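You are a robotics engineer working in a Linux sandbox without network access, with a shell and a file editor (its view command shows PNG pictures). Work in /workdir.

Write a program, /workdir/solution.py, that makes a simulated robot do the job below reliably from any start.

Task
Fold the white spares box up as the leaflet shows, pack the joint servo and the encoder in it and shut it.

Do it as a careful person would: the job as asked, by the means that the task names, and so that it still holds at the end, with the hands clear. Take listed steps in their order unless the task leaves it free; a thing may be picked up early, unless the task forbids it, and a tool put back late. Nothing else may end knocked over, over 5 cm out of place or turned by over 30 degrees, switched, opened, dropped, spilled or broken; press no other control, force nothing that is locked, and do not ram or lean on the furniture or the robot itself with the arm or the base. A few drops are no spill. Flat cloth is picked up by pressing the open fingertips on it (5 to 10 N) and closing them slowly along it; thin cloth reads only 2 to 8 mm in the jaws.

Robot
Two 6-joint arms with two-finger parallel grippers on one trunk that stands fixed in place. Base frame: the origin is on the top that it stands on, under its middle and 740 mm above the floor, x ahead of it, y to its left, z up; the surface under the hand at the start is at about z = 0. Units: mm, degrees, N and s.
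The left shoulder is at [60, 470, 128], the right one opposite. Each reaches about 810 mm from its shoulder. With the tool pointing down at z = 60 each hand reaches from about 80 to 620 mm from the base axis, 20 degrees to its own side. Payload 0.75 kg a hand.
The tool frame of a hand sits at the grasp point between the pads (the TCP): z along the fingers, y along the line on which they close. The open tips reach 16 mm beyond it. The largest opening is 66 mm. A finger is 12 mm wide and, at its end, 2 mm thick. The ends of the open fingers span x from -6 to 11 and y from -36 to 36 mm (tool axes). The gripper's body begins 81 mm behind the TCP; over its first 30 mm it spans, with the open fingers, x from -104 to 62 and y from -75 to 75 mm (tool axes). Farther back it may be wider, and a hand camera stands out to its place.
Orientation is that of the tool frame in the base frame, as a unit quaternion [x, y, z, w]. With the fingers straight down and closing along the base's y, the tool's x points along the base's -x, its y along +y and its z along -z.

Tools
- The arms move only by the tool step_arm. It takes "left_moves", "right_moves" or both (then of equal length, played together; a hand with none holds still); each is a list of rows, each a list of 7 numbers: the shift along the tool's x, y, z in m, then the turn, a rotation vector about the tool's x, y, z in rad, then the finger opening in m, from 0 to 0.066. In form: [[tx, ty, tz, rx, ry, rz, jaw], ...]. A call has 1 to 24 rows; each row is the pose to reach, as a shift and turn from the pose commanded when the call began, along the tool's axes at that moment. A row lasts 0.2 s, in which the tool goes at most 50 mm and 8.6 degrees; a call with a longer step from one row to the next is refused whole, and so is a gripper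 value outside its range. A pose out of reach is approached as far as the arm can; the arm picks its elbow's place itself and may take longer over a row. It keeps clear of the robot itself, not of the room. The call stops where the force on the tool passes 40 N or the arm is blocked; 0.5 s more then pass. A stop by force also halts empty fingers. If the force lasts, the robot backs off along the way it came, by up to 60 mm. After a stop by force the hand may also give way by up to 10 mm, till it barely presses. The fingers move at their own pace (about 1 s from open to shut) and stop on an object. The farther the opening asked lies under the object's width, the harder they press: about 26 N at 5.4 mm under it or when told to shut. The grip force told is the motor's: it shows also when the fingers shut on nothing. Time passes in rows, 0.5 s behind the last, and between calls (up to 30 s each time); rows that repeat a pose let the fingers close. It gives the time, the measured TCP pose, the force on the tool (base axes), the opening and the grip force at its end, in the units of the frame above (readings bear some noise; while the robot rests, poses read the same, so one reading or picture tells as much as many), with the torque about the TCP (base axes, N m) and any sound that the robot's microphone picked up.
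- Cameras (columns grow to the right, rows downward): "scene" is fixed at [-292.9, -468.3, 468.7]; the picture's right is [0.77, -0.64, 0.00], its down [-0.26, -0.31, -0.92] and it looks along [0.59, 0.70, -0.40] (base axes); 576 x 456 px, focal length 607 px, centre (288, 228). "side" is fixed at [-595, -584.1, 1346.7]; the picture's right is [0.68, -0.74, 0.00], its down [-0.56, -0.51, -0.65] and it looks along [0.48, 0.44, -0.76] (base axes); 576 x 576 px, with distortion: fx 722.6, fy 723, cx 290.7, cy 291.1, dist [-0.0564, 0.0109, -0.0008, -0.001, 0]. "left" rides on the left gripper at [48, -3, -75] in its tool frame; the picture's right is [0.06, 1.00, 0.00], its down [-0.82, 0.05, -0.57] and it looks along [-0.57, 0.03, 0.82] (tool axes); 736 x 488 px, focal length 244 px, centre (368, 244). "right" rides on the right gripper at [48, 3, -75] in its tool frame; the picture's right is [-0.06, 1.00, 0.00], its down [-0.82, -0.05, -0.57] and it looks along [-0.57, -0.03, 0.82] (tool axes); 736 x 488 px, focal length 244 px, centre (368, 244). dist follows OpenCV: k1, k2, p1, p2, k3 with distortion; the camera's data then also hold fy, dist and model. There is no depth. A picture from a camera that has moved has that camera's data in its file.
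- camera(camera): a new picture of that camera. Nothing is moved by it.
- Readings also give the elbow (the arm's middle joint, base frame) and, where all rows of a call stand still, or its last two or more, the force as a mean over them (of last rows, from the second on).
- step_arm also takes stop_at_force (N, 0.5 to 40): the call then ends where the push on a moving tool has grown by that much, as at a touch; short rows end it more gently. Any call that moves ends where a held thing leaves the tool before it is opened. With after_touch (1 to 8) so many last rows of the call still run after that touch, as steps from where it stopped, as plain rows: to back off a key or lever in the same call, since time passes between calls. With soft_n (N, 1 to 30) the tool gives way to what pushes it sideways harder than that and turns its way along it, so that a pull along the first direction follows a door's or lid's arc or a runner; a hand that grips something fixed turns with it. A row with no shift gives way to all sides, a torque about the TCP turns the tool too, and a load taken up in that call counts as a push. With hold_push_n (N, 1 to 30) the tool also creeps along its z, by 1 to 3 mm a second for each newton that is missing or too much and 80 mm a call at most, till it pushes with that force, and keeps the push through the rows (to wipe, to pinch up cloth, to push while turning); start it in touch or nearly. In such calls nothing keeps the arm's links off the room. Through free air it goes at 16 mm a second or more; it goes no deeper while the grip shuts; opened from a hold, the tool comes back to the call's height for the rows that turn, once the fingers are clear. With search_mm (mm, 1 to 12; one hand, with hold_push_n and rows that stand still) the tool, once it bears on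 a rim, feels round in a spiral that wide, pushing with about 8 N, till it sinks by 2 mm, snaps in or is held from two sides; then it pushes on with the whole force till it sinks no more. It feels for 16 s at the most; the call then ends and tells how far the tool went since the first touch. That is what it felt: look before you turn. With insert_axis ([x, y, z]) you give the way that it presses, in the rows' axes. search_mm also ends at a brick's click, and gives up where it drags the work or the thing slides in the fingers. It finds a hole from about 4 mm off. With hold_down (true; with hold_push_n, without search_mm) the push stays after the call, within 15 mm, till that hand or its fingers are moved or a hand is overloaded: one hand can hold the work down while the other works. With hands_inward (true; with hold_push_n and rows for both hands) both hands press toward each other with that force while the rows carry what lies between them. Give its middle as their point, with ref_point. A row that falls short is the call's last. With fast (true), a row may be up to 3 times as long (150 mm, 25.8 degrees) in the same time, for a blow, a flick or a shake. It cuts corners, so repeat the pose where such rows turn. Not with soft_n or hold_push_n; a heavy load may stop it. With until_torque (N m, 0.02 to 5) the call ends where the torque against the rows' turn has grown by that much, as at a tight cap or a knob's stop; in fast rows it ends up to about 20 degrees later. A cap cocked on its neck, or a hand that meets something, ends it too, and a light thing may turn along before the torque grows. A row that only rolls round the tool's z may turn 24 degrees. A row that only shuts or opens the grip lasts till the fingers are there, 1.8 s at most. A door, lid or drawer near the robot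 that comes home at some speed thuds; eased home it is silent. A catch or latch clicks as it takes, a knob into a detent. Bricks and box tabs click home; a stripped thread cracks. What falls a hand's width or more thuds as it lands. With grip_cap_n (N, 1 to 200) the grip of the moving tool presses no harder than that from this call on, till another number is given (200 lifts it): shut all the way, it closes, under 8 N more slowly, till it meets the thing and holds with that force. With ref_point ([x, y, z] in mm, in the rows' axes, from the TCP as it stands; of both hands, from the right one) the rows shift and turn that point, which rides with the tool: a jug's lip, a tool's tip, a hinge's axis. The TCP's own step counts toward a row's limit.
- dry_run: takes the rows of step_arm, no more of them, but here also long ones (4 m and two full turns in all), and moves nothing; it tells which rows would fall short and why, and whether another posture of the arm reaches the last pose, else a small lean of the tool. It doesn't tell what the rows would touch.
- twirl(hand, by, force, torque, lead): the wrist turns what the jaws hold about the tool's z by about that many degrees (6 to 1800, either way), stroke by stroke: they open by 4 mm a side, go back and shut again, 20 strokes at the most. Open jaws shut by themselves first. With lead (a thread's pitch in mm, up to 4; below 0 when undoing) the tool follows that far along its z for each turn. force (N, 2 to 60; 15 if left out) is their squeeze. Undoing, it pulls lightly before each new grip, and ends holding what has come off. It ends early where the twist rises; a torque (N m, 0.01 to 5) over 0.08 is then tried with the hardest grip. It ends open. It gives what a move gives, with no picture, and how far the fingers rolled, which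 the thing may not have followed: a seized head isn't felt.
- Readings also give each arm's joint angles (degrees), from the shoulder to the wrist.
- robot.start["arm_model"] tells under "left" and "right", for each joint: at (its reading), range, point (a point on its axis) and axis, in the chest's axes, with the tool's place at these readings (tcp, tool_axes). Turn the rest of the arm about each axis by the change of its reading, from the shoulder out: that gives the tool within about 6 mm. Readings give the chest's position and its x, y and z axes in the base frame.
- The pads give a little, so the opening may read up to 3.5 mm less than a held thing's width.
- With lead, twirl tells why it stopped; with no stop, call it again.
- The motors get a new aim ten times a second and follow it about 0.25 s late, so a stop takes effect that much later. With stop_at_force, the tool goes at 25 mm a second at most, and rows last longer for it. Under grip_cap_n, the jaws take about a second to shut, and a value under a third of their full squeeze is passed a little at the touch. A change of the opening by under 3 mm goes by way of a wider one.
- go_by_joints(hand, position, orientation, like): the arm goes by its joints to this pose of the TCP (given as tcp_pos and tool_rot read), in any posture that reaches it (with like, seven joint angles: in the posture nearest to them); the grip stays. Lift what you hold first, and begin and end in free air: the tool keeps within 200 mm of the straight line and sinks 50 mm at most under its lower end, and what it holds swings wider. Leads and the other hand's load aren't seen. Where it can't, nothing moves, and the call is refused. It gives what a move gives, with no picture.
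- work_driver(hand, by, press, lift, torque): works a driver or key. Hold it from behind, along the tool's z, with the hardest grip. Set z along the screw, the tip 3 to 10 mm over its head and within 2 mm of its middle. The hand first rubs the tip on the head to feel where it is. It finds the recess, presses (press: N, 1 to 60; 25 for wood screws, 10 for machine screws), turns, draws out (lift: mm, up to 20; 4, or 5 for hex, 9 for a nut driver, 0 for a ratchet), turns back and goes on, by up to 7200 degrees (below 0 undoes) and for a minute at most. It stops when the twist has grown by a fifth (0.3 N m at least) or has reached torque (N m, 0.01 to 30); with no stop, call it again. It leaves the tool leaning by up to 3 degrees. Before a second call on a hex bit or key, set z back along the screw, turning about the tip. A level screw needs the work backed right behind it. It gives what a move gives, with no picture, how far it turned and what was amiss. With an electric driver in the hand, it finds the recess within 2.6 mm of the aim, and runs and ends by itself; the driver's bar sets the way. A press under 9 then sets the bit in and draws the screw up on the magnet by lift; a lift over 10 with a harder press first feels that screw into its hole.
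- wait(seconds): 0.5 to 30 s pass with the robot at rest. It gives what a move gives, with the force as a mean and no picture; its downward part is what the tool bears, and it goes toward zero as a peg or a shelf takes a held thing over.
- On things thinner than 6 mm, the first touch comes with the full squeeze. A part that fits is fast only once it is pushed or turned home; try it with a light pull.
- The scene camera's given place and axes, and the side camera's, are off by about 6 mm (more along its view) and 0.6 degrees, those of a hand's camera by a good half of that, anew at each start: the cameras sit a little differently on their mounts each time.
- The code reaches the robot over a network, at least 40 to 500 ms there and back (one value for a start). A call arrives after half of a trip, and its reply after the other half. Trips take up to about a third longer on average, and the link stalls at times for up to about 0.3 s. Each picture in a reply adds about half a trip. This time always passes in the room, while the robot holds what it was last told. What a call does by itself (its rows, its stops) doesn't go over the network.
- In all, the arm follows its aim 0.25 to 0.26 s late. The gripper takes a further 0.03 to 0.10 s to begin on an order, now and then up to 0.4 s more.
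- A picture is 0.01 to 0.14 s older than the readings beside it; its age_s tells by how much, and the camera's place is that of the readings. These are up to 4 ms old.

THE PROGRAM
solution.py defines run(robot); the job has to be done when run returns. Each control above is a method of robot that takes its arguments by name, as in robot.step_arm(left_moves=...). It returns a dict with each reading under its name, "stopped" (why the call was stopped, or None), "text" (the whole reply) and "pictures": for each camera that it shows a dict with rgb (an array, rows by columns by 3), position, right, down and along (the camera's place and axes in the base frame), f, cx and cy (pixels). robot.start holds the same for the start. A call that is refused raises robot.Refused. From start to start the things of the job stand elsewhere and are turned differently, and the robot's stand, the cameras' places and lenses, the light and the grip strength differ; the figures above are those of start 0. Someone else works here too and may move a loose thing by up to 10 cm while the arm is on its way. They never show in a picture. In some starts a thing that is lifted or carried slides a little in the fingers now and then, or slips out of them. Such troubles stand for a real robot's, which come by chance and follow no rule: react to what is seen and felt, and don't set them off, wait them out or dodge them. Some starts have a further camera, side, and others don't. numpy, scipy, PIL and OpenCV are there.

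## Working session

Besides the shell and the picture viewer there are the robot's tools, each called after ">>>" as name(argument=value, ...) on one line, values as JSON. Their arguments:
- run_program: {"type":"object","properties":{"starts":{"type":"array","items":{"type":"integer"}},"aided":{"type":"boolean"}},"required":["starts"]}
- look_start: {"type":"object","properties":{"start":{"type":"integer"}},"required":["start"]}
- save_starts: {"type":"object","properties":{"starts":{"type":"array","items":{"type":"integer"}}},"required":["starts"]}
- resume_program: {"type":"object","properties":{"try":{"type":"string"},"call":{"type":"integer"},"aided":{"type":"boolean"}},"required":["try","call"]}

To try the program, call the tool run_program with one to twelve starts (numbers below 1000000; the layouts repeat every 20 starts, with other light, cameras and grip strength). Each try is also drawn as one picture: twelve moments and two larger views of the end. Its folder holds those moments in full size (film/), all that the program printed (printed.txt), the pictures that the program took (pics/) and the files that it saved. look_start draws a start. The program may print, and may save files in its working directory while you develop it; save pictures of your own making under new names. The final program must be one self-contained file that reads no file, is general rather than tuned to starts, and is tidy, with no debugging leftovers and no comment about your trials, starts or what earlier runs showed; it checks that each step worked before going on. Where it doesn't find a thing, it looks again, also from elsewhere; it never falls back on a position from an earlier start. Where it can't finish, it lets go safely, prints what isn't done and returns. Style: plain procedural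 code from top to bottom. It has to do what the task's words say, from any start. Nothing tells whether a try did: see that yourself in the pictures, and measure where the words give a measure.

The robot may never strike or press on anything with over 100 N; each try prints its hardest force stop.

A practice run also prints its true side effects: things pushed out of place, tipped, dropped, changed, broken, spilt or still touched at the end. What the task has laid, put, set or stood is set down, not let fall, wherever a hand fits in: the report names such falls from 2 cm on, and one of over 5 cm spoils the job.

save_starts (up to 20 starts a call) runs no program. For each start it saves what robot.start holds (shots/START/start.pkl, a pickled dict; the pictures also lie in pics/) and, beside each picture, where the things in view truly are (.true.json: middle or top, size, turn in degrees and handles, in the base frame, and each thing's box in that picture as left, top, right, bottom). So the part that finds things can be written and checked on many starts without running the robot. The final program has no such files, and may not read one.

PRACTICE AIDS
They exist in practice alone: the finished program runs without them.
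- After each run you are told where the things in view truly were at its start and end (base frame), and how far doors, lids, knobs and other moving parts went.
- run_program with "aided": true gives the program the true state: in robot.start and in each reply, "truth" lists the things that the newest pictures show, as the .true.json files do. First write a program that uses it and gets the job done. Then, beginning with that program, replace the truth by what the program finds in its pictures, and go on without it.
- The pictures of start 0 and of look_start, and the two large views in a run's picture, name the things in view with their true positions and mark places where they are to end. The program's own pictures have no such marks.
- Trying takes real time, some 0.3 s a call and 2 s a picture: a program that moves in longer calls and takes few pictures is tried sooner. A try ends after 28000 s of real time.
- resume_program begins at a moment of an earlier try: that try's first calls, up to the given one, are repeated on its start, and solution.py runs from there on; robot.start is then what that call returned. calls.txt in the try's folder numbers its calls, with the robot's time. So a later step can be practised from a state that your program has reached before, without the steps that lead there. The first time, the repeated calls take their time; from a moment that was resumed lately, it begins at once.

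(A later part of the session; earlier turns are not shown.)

View /workdir/tmp/m.png

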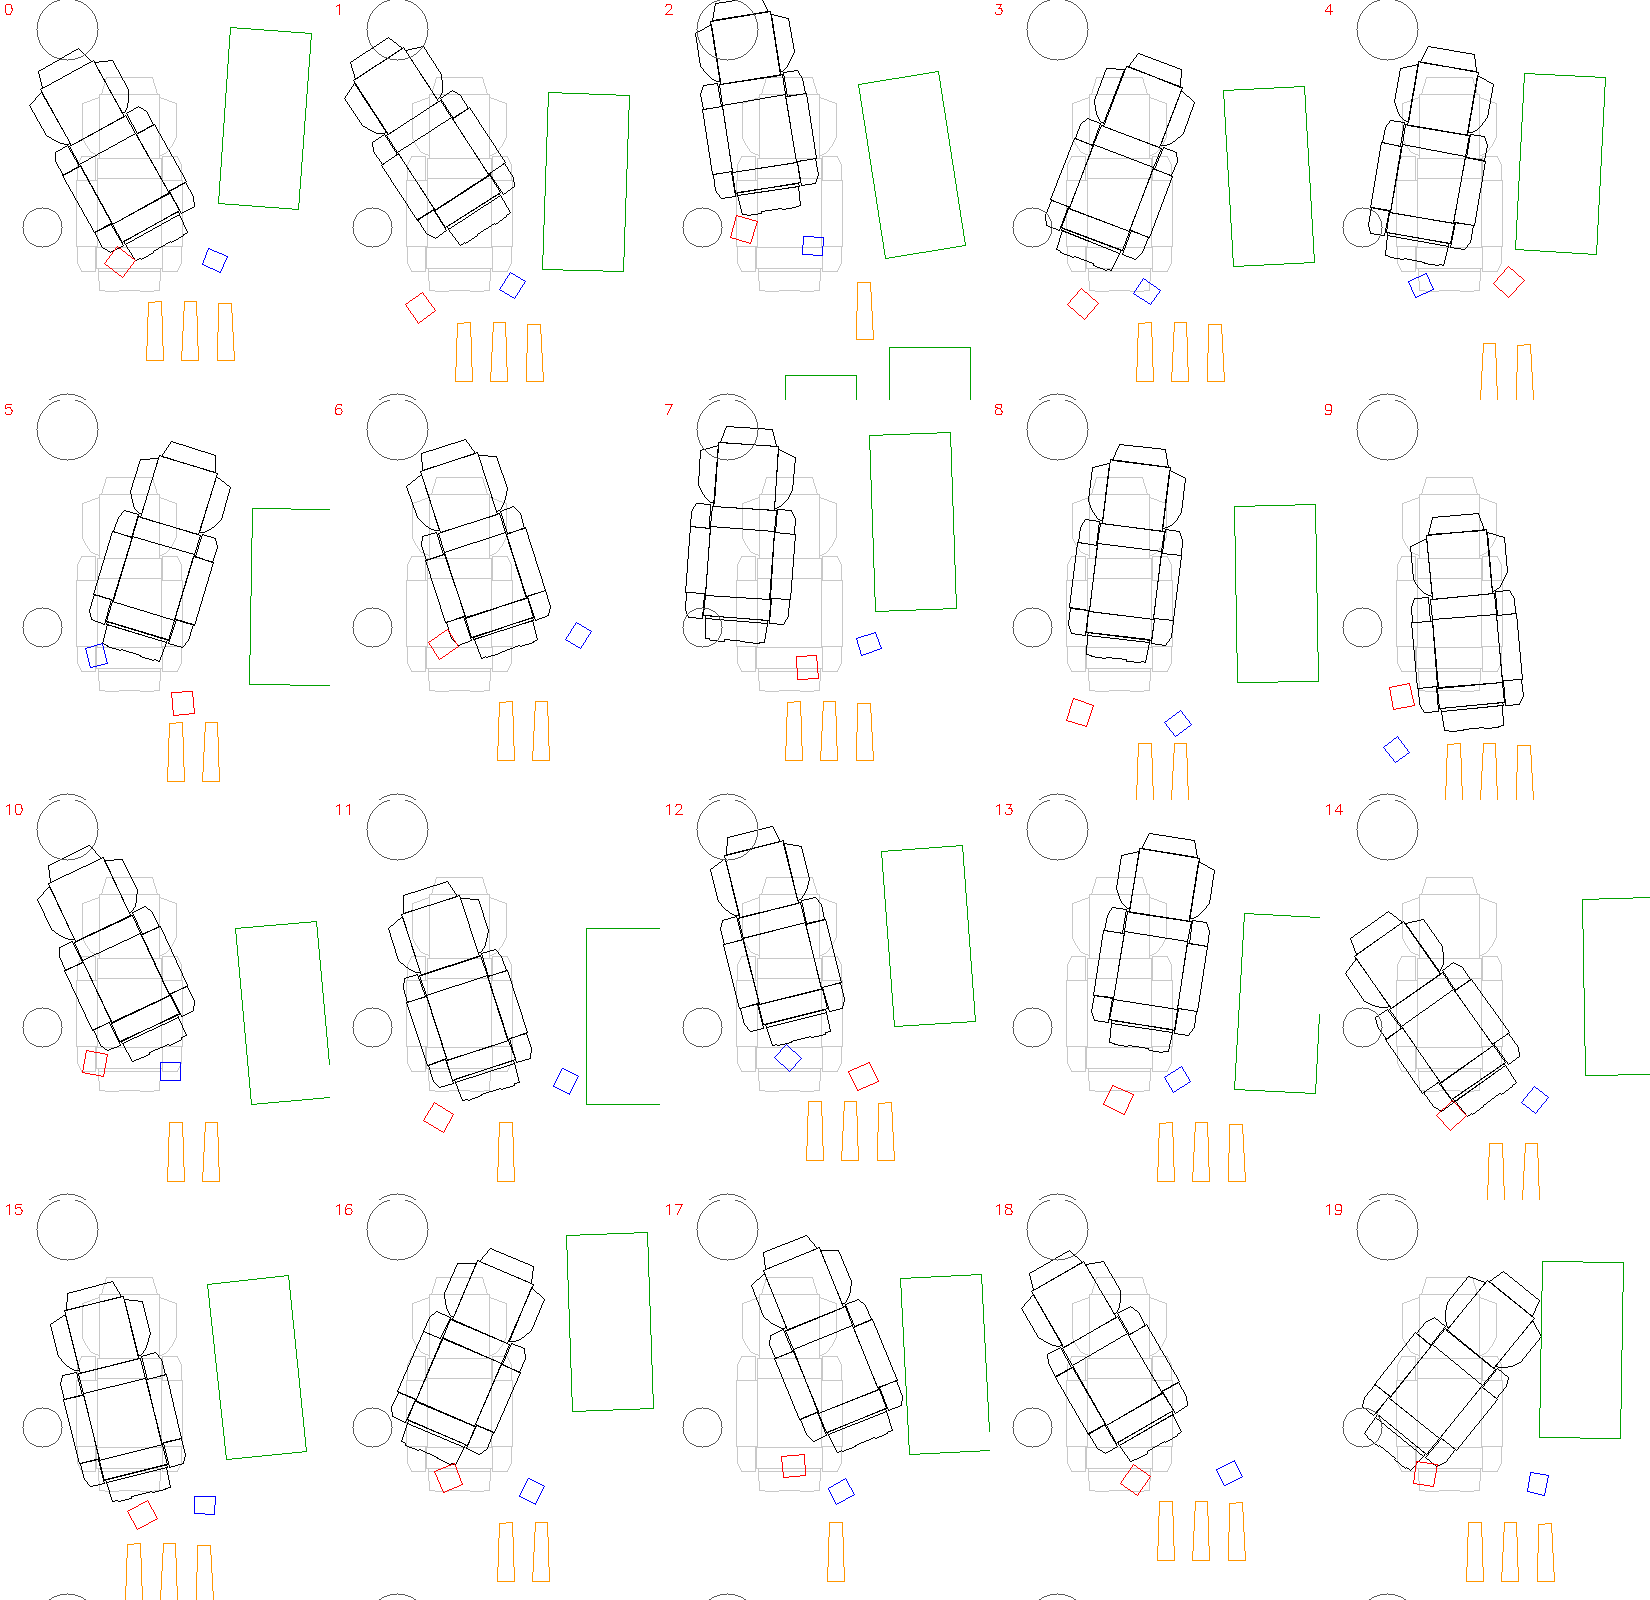

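View /workdir/tmp/m1.png

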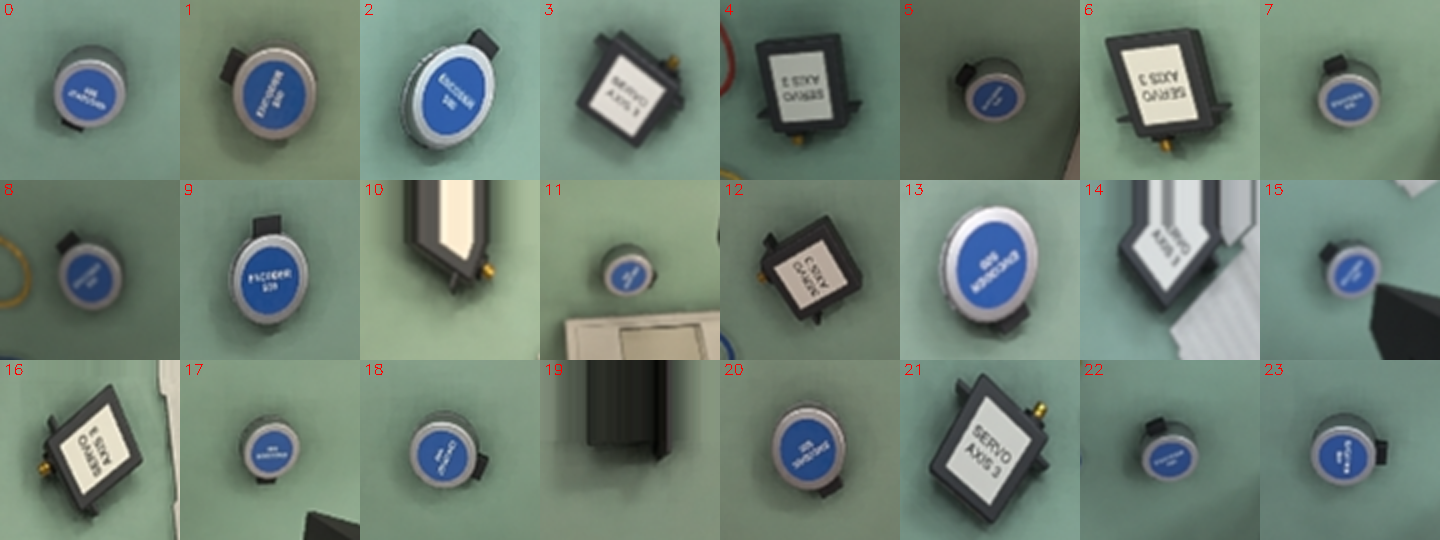

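```bash
cd /workdir; wc -l dev/*.py; cat dev/motion.py
```

```text
   49 dev/clear.py
   70 dev/harness.py
  209 dev/motion.py
   21 dev/t_track.py
  174 dev/task.py
  248 dev/vision.py
  771 total
import re

import numpy as np
from scipy.spatial.transform import Rotation as Rot

HANDS = ("left", "right")
X, Y, Z = np.eye(3)
DOWN = np.diag([-1.0, 1.0, -1.0])
TIP = np.array([3.0, 0.0, 16.0])
USED = [0, 1, 3, 4, 5, 6]
STIFFNESS = np.array([150.0, 190.0, 290.0, 70.0, 50.0, 10.0])

arms = {}
box = {}
state = {}


def turn(axis, degrees):
    x, y, z = axis
    c, s = np.cos(np.radians(degrees)), np.sin(np.radians(degrees))
    return c * np.eye(3) + s * np.array([[0, -z, y], [z, 0, -x], [-y, x, 0]]) + (1 - c) * np.outer(axis, axis)


def from_vector(v):
    n = np.linalg.norm(v)
    return np.eye(3) if n < 1e-12 else turn(v / n, np.degrees(n))


def to_vector(R):
    return Rot.from_matrix(R).as_rotvec()


def forward(hand, q):
    arm = arms[hand]
    R, t, axes, points = np.eye(3), np.zeros(3), [], []
    for axis, point, angle in zip(arm["axes"], arm["points"], q - arm["at"]):
        axes.append(R @ axis)
        points.append(R @ point + t)
        Q = turn(axis, angle)
        t, R = t + R @ (point - Q @ point), R @ Q
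    return R @ arm["tcp"] + t, R @ arm["tool"], np.array(axes), np.array(points)


def inverse(hand, p, R, q):
    q = np.array(q, float)
    for _ in range(40):
        here, Q, axes, points = forward(hand, q)
        miss = np.r_[p - here, 200 * to_vector(R @ Q.T)]
        if np.linalg.norm(miss) < 0.01:
            break
        J = np.c_[np.cross(axes, here - points), 200 * axes].T
        step = np.degrees(np.linalg.solve(J.T @ J + 9 * np.eye(6), J.T @ miss))
        q += step * min(1.0, 20 / abs(step).max())
    return q


def note(reply):
    for hand in HANDS:
        arm = arms[hand]
        p, R = np.array(reply[hand + "_tcp_pos"]), Rot.from_quat(reply[hand + "_tool_rot"]).as_matrix()
        arm["read"] = p, R
        arm["q"] = inverse(hand, p, R, np.array(reply[hand + "_joint angles"])[USED])
        arm["width"] = reply[hand + "_grip_width"]
        arm["force"] = np.array(reply[hand + "_wrist_force"])
    return reply


def set_up_arms(start):
    chest, chest_axes = np.array(start["chest position"]), np.array(start["chest axes"])
    for hand in HANDS:
        m = start["arm_model"][hand]
        axes = np.array(m["axis"])[USED] @ chest_axes
        arms[hand] = dict(
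            at=np.array(m["at"])[USED], limits=np.array(m["range"])[USED],
            axes=axes / np.linalg.norm(axes, axis=1)[:, None],
            points=np.array(m["point"])[USED] @ chest_axes + chest,
            tcp=np.array(m["tcp"]) @ chest_axes + chest,
            tool=Rot.from_matrix((np.array(m["tool_axes"]) @ chest_axes).T).as_matrix(),
            offset=np.zeros(6), mount=np.zeros(6), jaw=66.0, push=np.zeros(3))
    note(start)
    for arm in arms.values():
        arm["sent"] = arm["read"]


def tip_pose(hand, q=None):
    p, R = forward(hand, (arms[hand]["q"] if q is None else q) + arms[hand]["offset"])[:2]
    return p + R @ TIP, R


def anchor(robot, hand):
    arm = arms[hand]
    p, R = arm["read"]
    r = note(robot.go_by_joints(hand=hand, position=list(p), orientation=list(Rot.from_matrix(R).as_quat())))
    arm["sent"] = p, R
    arm["aim"] = inverse(hand, p, R, arm["q"])
    return r


def posture(yaw=0, x=0, y=0):
    """Fingers down, turned by yaw about the vertical, the wrist leaning toward +x and +y by so many degrees."""
    return from_vector(np.radians([-y, x, 0.0])) @ turn(Z, yaw) @ DOWN


def at(x, y, z, R, jaw=0, speed=100, offset=0, push=(0, 0, 0)):
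    """A waypoint in the box's frame, for the point between the fingertips that lies offset along the closing line."""
    tip = np.array([x, y, z], float) - offset * R[:, 1]
    return box["p"] + box["R"] @ tip, box["R"] @ R, jaw, speed, box["R"] @ push


class Trouble(Exception):
    pass


def solve(hand, tip, R, near):
    """The joint readings that put the fingertips there, or None if the arm can't."""
    arm = arms[hand]
    q = inverse(hand, tip - R @ TIP, R, near + arm["offset"]) - arm["offset"]
    within = (q > arm["limits"][:, 0] + 1).all() and (q < arm["limits"][:, 1] - 1).all()
    return q if within and np.linalg.norm(tip_pose(hand, q)[0] - tip) < 0.5 else None


def within_reach(hand, path):
    """The first part of a path, as far as the arm's joints can follow it."""
    q = arms[hand]["aim"]
    for k, (tip, R, *_) in enumerate(path):
        q = solve(hand, tip, R, q)
        if q is None:
            return path[:k]
    return path


def command(hand, q, trend, push):
    """The pose to ask for so that soft joints with friction get to q and the fingertips push with that force."""
    p, R, axes, points = forward(hand, q)
    wrist = p - 200 * R[:, 2]
    weights = [(1, 0.8, (points[1] + points[2]) / 2), (2, 0.7, (points[2] + wrist) / 2), (5, 0.9, p - R @ [10, 0, 110])]
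    load = sum((np.arange(6) <= joint) * mass * (np.cross(place - points, -9.81e-3 * Z) * axes).sum(1)
               for joint, mass, place in weights)
    sag = load * [0, 0.187, 0.1, 0.6, 0.4, 0]
    stiction = np.array([0.17, 0.43 + 0.11 * abs(load[1]), 0.52, 0.14, 0.21, 0.15])
    torque = (np.cross(p + R @ TIP - points, push) * axes).sum(1) / 1000
    return forward(hand, q - sag + stiction * trend * (1 - 0.025 * np.linalg.norm(push)) + np.degrees(torque / STIFFNESS))[:2]


def rotation_between(hand, R0, R, roll):
    """Splits a turn into a swing of the fingers' direction and a twist about it that keeps the wrist within its range."""
    normal = np.cross(R0[:, 2], R[:, 2])
    swing = normal * np.arctan2(np.linalg.norm(normal), R0[:, 2] @ R[:, 2]) / (np.linalg.norm(normal) + 1e-12)
    twist = np.degrees(to_vector((from_vector(swing) @ R0).T @ R)[2])
    sense = np.sign(arms[hand]["axes"][5] @ arms[hand]["tool"][:, 2])
    if abs(twist) > 90 and abs(roll + sense * twist) > 180:
        twist -= 360 * np.sign(twist)
    return swing, twist, roll + sense * twist


def glide(robot, **paths):
    options = {k: paths.pop(k) for k in list(paths) if k not in HANDS}
    poses = {hand: [] for hand in paths}
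    last = {hand: tip_pose(hand, arms[hand]["aim"]) + (arms[hand]["push"], arms[hand]["aim"][5]) for hand in paths}
    for leg in range(max(len(path) for path in paths.values())):
        goals = {hand: path[min(leg, len(path) - 1)] for hand, path in paths.items()}
        turns, count = {}, 1
        for hand, (p, R, jaw, speed, push) in goals.items():
            p0, R0, push0, roll = last[hand]
            swing, twist, _ = turns[hand] = rotation_between(hand, R0, R, roll)
            count = max(count, np.linalg.norm(p - p0) / (0.2 * speed), np.linalg.norm(push - push0) / 5,
                        np.hypot(np.degrees(np.linalg.norm(swing)), twist) / 7)
        count = int(np.ceil(count - 0.01))
        for hand, (p, R, jaw, _, push) in goals.items():
            (p0, R0, push0, _), (swing, twist, roll) = last[hand], turns[hand]
            for s in np.arange(1, count + 1) / count:
                between = from_vector(s * swing) @ R0 @ turn(Z, s * twist)
                poses[hand].append((p0 + s * (p - p0), between, jaw, push0 + s * (push - push0)))
            last[hand] = p, R, push, roll
    commands, ends = {hand: [] for hand in paths}, {}
    for hand in paths:
        q, trend = arms[hand]["aim"], np.zeros(6)
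        for tip, R, jaw, push in poses[hand]:
            before, q = q, solve(hand, tip, R, q)
            if q is None:
                raise Trouble(f"the {hand} hand can't reach {tip.round()}")
            trend = np.clip(trend + (q - before) / 0.15, -1, 1)
            commands[hand].append(command(hand, q, trend, push) + (jaw,))
        commands[hand] += [commands[hand][-1], command(hand, q, 0, push) + (jaw,)]
        ends[hand] = dict(aim=q, jaw=jaw, push=push)
    done, total = 0, len(next(iter(commands.values())))
    while done < total:
        count = -(-(total - done) // -(-(total - done) // 24))
        rows = {}
        for hand in paths:
            p0, R0 = arms[hand]["sent"]
            rows[hand + "_moves"] = [[*map(float, (p - p0) @ R0 / 1000), *map(float, to_vector(R0.T @ R)), float(jaw) / 1000]
                                     for p, R, jaw in commands[hand][done:done + count]]
            arms[hand]["sent"] = commands[hand][done + count - 1][:2]
        reply = note(robot.step_arm(**rows, **options))
        hitches = [f"{value} ({key})" for key, value in reply.items() if value and (key == "stopped" or "out of reach" in key)]
        if hitches:
            for hand in paths:
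                arms[hand].update(sent=arms[hand]["read"], aim=arms[hand]["q"], push=np.zeros(3))
            slip = re.match(r"stopped in row (\d+).*held thing left", hitches[0])
            if not slip:
                raise Trouble(hitches[0])
            count = max(1, int(slip[1]) - 1)
            print('   slip', hitches[0][:40])
        done += count
    for hand in paths:
        arms[hand].update(ends[hand])
    robot.mark()
    return reply
```

```bash
cd /workdir; cat dev/vision.py
```

```text
import cv2
import numpy as np
from scipy.ndimage import map_coordinates
from scipy.optimize import least_squares
from motion import *

CARD = 3.0


def mirrored(half):
    return half + [(-x, y) for x, y in half[::-1]]


def paired(name, parent, point, axis, outline):
    flip = np.array([-1, 1])
    return {"right " + name: (parent.replace("*", "right"), point, axis, outline),
            "left " + name: (parent.replace("*", "left"), point * flip, axis * -flip, (outline * flip)[::-1])}


# Each panel: its parent, a point on its crease, the crease's direction and its outline as it lies flat.
PANELS = {
    "floor": (None, None, None, mirrored([(76.5, -83.1), (76.5, 80.1)])),
    **paired("side", "floor", (76.5, 0), (0, -1), [(76.5, -79.7), (125.4, -79.7), (125.4, 76.7), (76.5, 76.7)]),
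    **paired("front ear", "* side", (0, -79.7), (-1, 0), [(79.8, -79.7), (79.8, -139.6), (113.3, -139.6), (123.5, -119.6), (123.5, -79.7)]),
    **paired("back ear", "* side", (0, 76.7), (1, 0), [(79.7, 76.7), (123.3, 76.7), (123.3, 113), (113.7, 133), (79.7, 133)]),
    "front wall": ("floor", (0, -83.1), (-1, 0), mirrored([(78, -132.1), (78, -83.1)])),
    "wall top": ("front wall", (0, -132.1), (-1, 0), mirrored([(74, -139.1), (74, -132.1)])),
    "inner wall": ("wall top", (0, -139.1), (-1, 0), mirrored([(24, -185.9), (25.5, -188.9), (58, -188.9), (59.5, -185.9), (70.8, -185.9), (73.6, -139.1)])),
    "back wall": ("floor", (0, 80.1), (1, 0), mirrored([(76.4, 80.1), (76.4, 128.8)])),
    "lid": ("back wall", (0, 128.8), (1, 0), mirrored([(72, 128.8), (72, 281.7)])),
    **paired("lid wing", "lid", (72, 0), (0, -1), [(72, 135.1), (81.2, 137.5), (91.6, 145.6), (101.5, 158.9), (112.5, 179.5), (112.5, 258.8), (72, 274.3)]),
    "lid flap": ("lid", (0, 281.7), (1, 0), mirrored([(66.9, 281.7), (55.1, 321.5)])),
}
SLOT = np.array([(23.6, -78.8), (23.6, -74.3), (60.4, -74.3), (60.4, -78.8)])


def panel_frames(angles):
    frames = {"floor": (np.eye(3), np.zeros(3))}
    for name, (parent, point, axis, _) in list(PANELS.items())[1:]:
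        R, t = frames[parent]
        pivot, Q = np.array([*point, CARD / 2]), turn(np.array([*axis, 0.0]), angles.get(name, 0))
        frames[name] = R @ Q, t + R @ (pivot - Q @ pivot)
    return frames


def inside(polygon, points):
    a, b = polygon[:, None], np.roll(polygon, -1, 0)[:, None]
    x, y = points[:, 0], points[:, 1]
    crossing = (a[..., 1] > y) != (b[..., 1] > y)
    return (crossing & (x < a[..., 0] + (y - a[..., 1]) * (b[..., 0] - a[..., 0]) / (b[..., 1] - a[..., 1] + 1e-12))).sum(0) % 2 == 1


def cut_edges(spacing=4.0):
    """Points along the cut edges of the flat blank, with their outward normals and their panels."""
    outlines = [(name, np.array(panel[3], float)) for name, panel in PANELS.items()]
    found = []
    for name, outline in outlines + [("floor", SLOT), ("floor", (SLOT * [-1, 1])[::-1])]:
        for a, b in zip(outline, np.roll(outline, -1, 0)):
            length = np.linalg.norm(b - a)
            normal = np.array([b[1] - a[1], a[0] - b[0]]) / length
            count = int((length - 2) // spacing)
            for s in (np.arange(count) + 0.5) / max(count, 1):
                p = a + (b - a) * s
                if not any(inside(o, (p + normal * 0.7)[None])[0] for n, o in outlines if n != name):
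                    found.append((name, [*p, CARD], [*normal, 0]))
    return [np.array(column) for column in zip(*found)]


EDGE_PANEL, EDGE_POINT, EDGE_NORMAL = cut_edges()


def make_view(name, picture):
    axes = Rot.from_matrix(np.array([picture["right"], picture["down"], picture["along"]]).T).as_matrix()
    view = dict(name=name, rgb=np.asarray(picture["rgb"]), p=np.array(picture["position"], float), R=axes,
                f=np.array([picture["f"], picture.get("fy", picture["f"])]),
                centre=np.array([picture["cx"], picture["cy"]]) - 0.5, k1=picture.get("dist", [0])[0])
    if name in HANDS:
        view["q"] = arms[name]["q"].copy()
    return view


def camera_pose(view, offset=None, mount=None):
    if view["name"] not in HANDS:
        return view["p"], view["R"]
    arm = arms[view["name"]]
    offset, mount = (arm["offset"], arm["mount"]) if offset is None else (offset, mount)
    if "on tool" not in view:
        p, R = forward(view["name"], view["q"])[:2]
        view["on tool"] = (view["p"] - p) @ R, R.T @ view["R"]
    p, R = forward(view["name"], view["q"] + offset)[:2]
    return p + R @ (view["on tool"][0] + mount[:3]), R @ from_vector(np.radians(mount[3:])) @ view["on tool"][1]


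def project(view, pose, points):
    local = (points - pose[0]) @ pose[1]
    plane = local[..., :2] / np.maximum(local[..., 2:], 1e-3)
    plane = plane * (1 + view["k1"] * np.minimum((plane ** 2).sum(-1, keepdims=True), 1))
    pixels = view["centre"] + view["f"] * plane
    height, width = view["rgb"].shape[:2]
    seen = (local[..., 2] > 15) & (pixels > 2).all(-1) & (pixels < [width - 3, height - 3]).all(-1)
    return pixels, seen


def table_grid(cell, low=(-200, -500), high=(700, 700)):
    xs, ys = np.meshgrid(np.arange(low[0], high[0], cell), np.arange(low[1], high[1], cell), indexing="ij")
    return np.stack([xs, ys, np.zeros(xs.shape)], -1).astype(float)


def card_evidence(view):
    """Per pixel +1 for the colour of card, -1 for that of the table and 0 for anything else."""
    rgb = cv2.GaussianBlur(view["rgb"].astype(np.float32), (0, 0), 1.0) + 4
    tint, light = np.log(rgb[..., 1] / rgb[..., 0]), rgb[..., 1]
    pixels, seen = project(view, camera_pose(view), table_grid(8, (50, -250), (450, 400)))
    u, v = pixels[seen].round().astype(int).T
    if len(u) < 100:
        return np.zeros(light.shape, np.float32)
    lit = light[v, u] > 0.5 * np.percentile(light[v, u], 90)
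    low, high = np.percentile(tint[v, u][lit], [8, 85])
    if high - low < 0.08:
        return np.zeros(light.shape, np.float32)
    table_light = np.median(light[v, u][lit & (tint[v, u] > (low + high) / 2)])
    card = (tint < (low + high) / 2) & (tint > low - 0.5 * (high - low)) & (light > 0.8 * table_light)
    table = (tint > (low + high) / 2) & (light > 0.55 * table_light)
    return card.astype(np.float32) - table


def find_blank(views, near=None):
    """Slides and turns the blank's outline over the table till it fits the pictures best: score, place, yaw."""
    cell, reach = 5, 68
    grid = table_grid(cell)
    votes = np.zeros(grid.shape[:2], np.float32)
    for view in views:
        pixels, seen = project(view, camera_pose(view), grid)
        pixels = np.where(seen[..., None], pixels, -9).astype(np.float32)
        votes += cv2.remap(card_evidence(view), pixels[..., 0], pixels[..., 1], cv2.INTER_LINEAR)
    votes = np.pad(np.clip(votes, -1, 1), reach)
    yaws, too_far = range(-180, 180, 3), 0
    if near:
        yaws = near[1] + np.arange(-9, 9.1, 1.5)
        too_far = np.linalg.norm(grid - near[0], axis=-1) > 45
    best = -np.inf, None, None
    for yaw in yaws:
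        shape = np.zeros((2 * reach + 1,) * 2, np.uint8)
        for panel in PANELS.values():
            corners = np.array(panel[3]) @ turn(Z, yaw)[:2, :2].T / cell + reach
            cv2.fillPoly(shape, [np.round(corners[:, ::-1] * 16).astype(np.int32)], 1, shift=4)
        shape = cv2.morphologyEx(shape, cv2.MORPH_CLOSE, np.ones((3, 3)))
        rim = cv2.dilate(shape, np.ones((9, 9))) - shape
        pattern = np.float32(shape - 0.7 * cv2.erode(shape, np.ones((9, 9))) - 1.0 * rim)
        score = cv2.matchTemplate(votes, pattern, cv2.TM_CCORR) / abs(pattern).sum() - too_far
        i, j = np.unravel_index(score.argmax(), score.shape)
        if score[i, j] > best[0]:
            best = score[i, j], grid[i, j], float(yaw)
    return best


def robot_mask(view):
    """Marks the black parts of the robot, which hide the work."""
    if "mask" not in view:
        light = cv2.GaussianBlur(view["rgb"].astype(np.float32), (0, 0), 1.0)[..., 1]
        dark = (light < 0.42 * np.percentile(light, 92)).astype(np.uint8)
        view["mask"] = cv2.dilate(cv2.morphologyEx(dark, cv2.MORPH_OPEN, np.ones((11, 11))), np.ones((9, 9)))
    return view["mask"]


def seek_edges(view, pose, points, normals, reach):
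    """Looks across each cut edge for the step from card to something darker."""
    if "red" not in view:
        view["red"] = np.log(cv2.GaussianBlur(view["rgb"][..., 0].astype(np.float32), (0, 0), 0.7) + 20)
    pixels, seen = project(view, pose, points)
    along = project(view, pose, points + np.cross(normals, Z))[0] - pixels
    across = along[:, ::-1] * [1, -1] / (np.linalg.norm(along, axis=1)[:, None] + 1e-9)
    across *= np.sign((across * (project(view, pose, points + normals)[0] - pixels)).sum(1))[:, None]
    steps = np.arange(-reach - 1, reach + 1.01, 0.5)
    line = (pixels[:, None] + across[:, None] * steps[:, None]).T[::-1]
    profile = map_coordinates(view["red"], line, order=1, mode="nearest").T
    hidden = map_coordinates(robot_mask(view), line, order=0, cval=1).T[:, 1:-1]
    drop = (profile[:, :-2] - profile[:, 2:]) * (hidden == 0)
    i, j = np.arange(len(drop)), np.clip(drop.argmax(1), 1, drop.shape[1] - 2)
    before, peak, after = drop[i, j - 1], drop[i, j], drop[i, j + 1]
    shift = steps[j + 1] + np.clip(0.25 * (before - after) / np.minimum(before - 2 * peak + after, -1e-6), -0.5, 0.5)
    good = seen & (peak > 0.035)
    return points[good], (pixels + across * shift[:, None])[good], across[good]


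def edge_misses(view, pose, matches):
    points, pixels, across = matches
    return ((project(view, pose, points)[0] - pixels) * across).sum(1)


def seen_from_box(pose, place, yaw):
    R = turn(Z, yaw)
    return (pose[0] - place) @ R, R.T @ pose[1]


def match_blank(view, place, yaw):
    """Draws the blank's outline onto its edges in one picture; tells whether they agree."""
    _, place, yaw = find_blank([view], (place, yaw))
    p, R = seen_from_box(camera_pose(view), place, yaw)

    def moved(x):
        swing = from_vector(x[3:] / 200)
        return swing @ (p - pivot) + pivot + x[:3], swing @ R

    pivot, x = p * [1, 1, 0], np.zeros(6)
    for reach in (14, 9, 6, 4, 3, 2):
        matches = seek_edges(view, moved(x), EDGE_POINT, EDGE_NORMAL, reach)
        if len(matches[0]) < 50:
            return False
        x = least_squares(lambda x: np.r_[edge_misses(view, moved(x), matches), 0.05 * x], x,
                          loss="cauchy", f_scale=max(0.5, reach / 5)).x
    misses = abs(edge_misses(view, moved(x), matches))
    view["matches"] = [part[misses < 1] for part in matches]
    p, R = moved(x)
    heading = camera_pose(view)[1] @ R.T
    view["blank yaw"] = np.degrees(np.arctan2(heading[1, 0], heading[0, 0]))
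    view["blank place"] = (camera_pose(view)[0] - heading @ p) * [1, 1, 0]
    return (misses < 1).sum() >= 60 and np.median(misses) < 0.35


def calibrate(groups):
    """Finds the joints' offsets, the cameras' mounts and the blank's pose in each group of pictures."""
    spread = np.r_[np.tile([0.4, 0.4, 0.4, 2, 2, 2, 5, 5, 5, 0.4, 0.4, 0.4], 2), 1.0]

    def misses(x):
        found = [0.7 * x[:25] / spread]
        for group, (px, py, yaw) in zip(groups, x[25:].reshape(-1, 3)):
            for view in group:
                own = x[12 * HANDS.index(view["name"]):][:12]
                pose = seen_from_box(camera_pose(view, own[:6], own[6:]), np.array([px, py, x[24]]), yaw)
                found.append(edge_misses(view, pose, view["matches"]) * 0.5)
        return np.concatenate(found)

    first = [arms[hand][key] for hand in HANDS for key in ("offset", "mount")] + [[0]]
    first += [[*group[-1]["blank place"][:2], group[-1]["blank yaw"]] for group in groups]
    fit = least_squares(misses, np.concatenate(first), loss="soft_l1", f_scale=1.0, x_scale="jac")
    for k, hand in enumerate(HANDS):
        arms[hand].update(offset=fit.x[12 * k:12 * k + 6], mount=fit.x[12 * k + 6:12 * k + 12])
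    set_box(np.array([*fit.x[-3:-1], fit.x[24]]), fit.x[-1])
    return 2 * np.sqrt(np.mean(fit.fun[25:] ** 2))


def set_box(place, yaw):
    box.update(p=np.array(place, float), yaw=yaw, R=turn(Z, yaw))


def photograph(robot, name):
    return make_view(name, robot.camera(camera=name)["pictures"][name])
```

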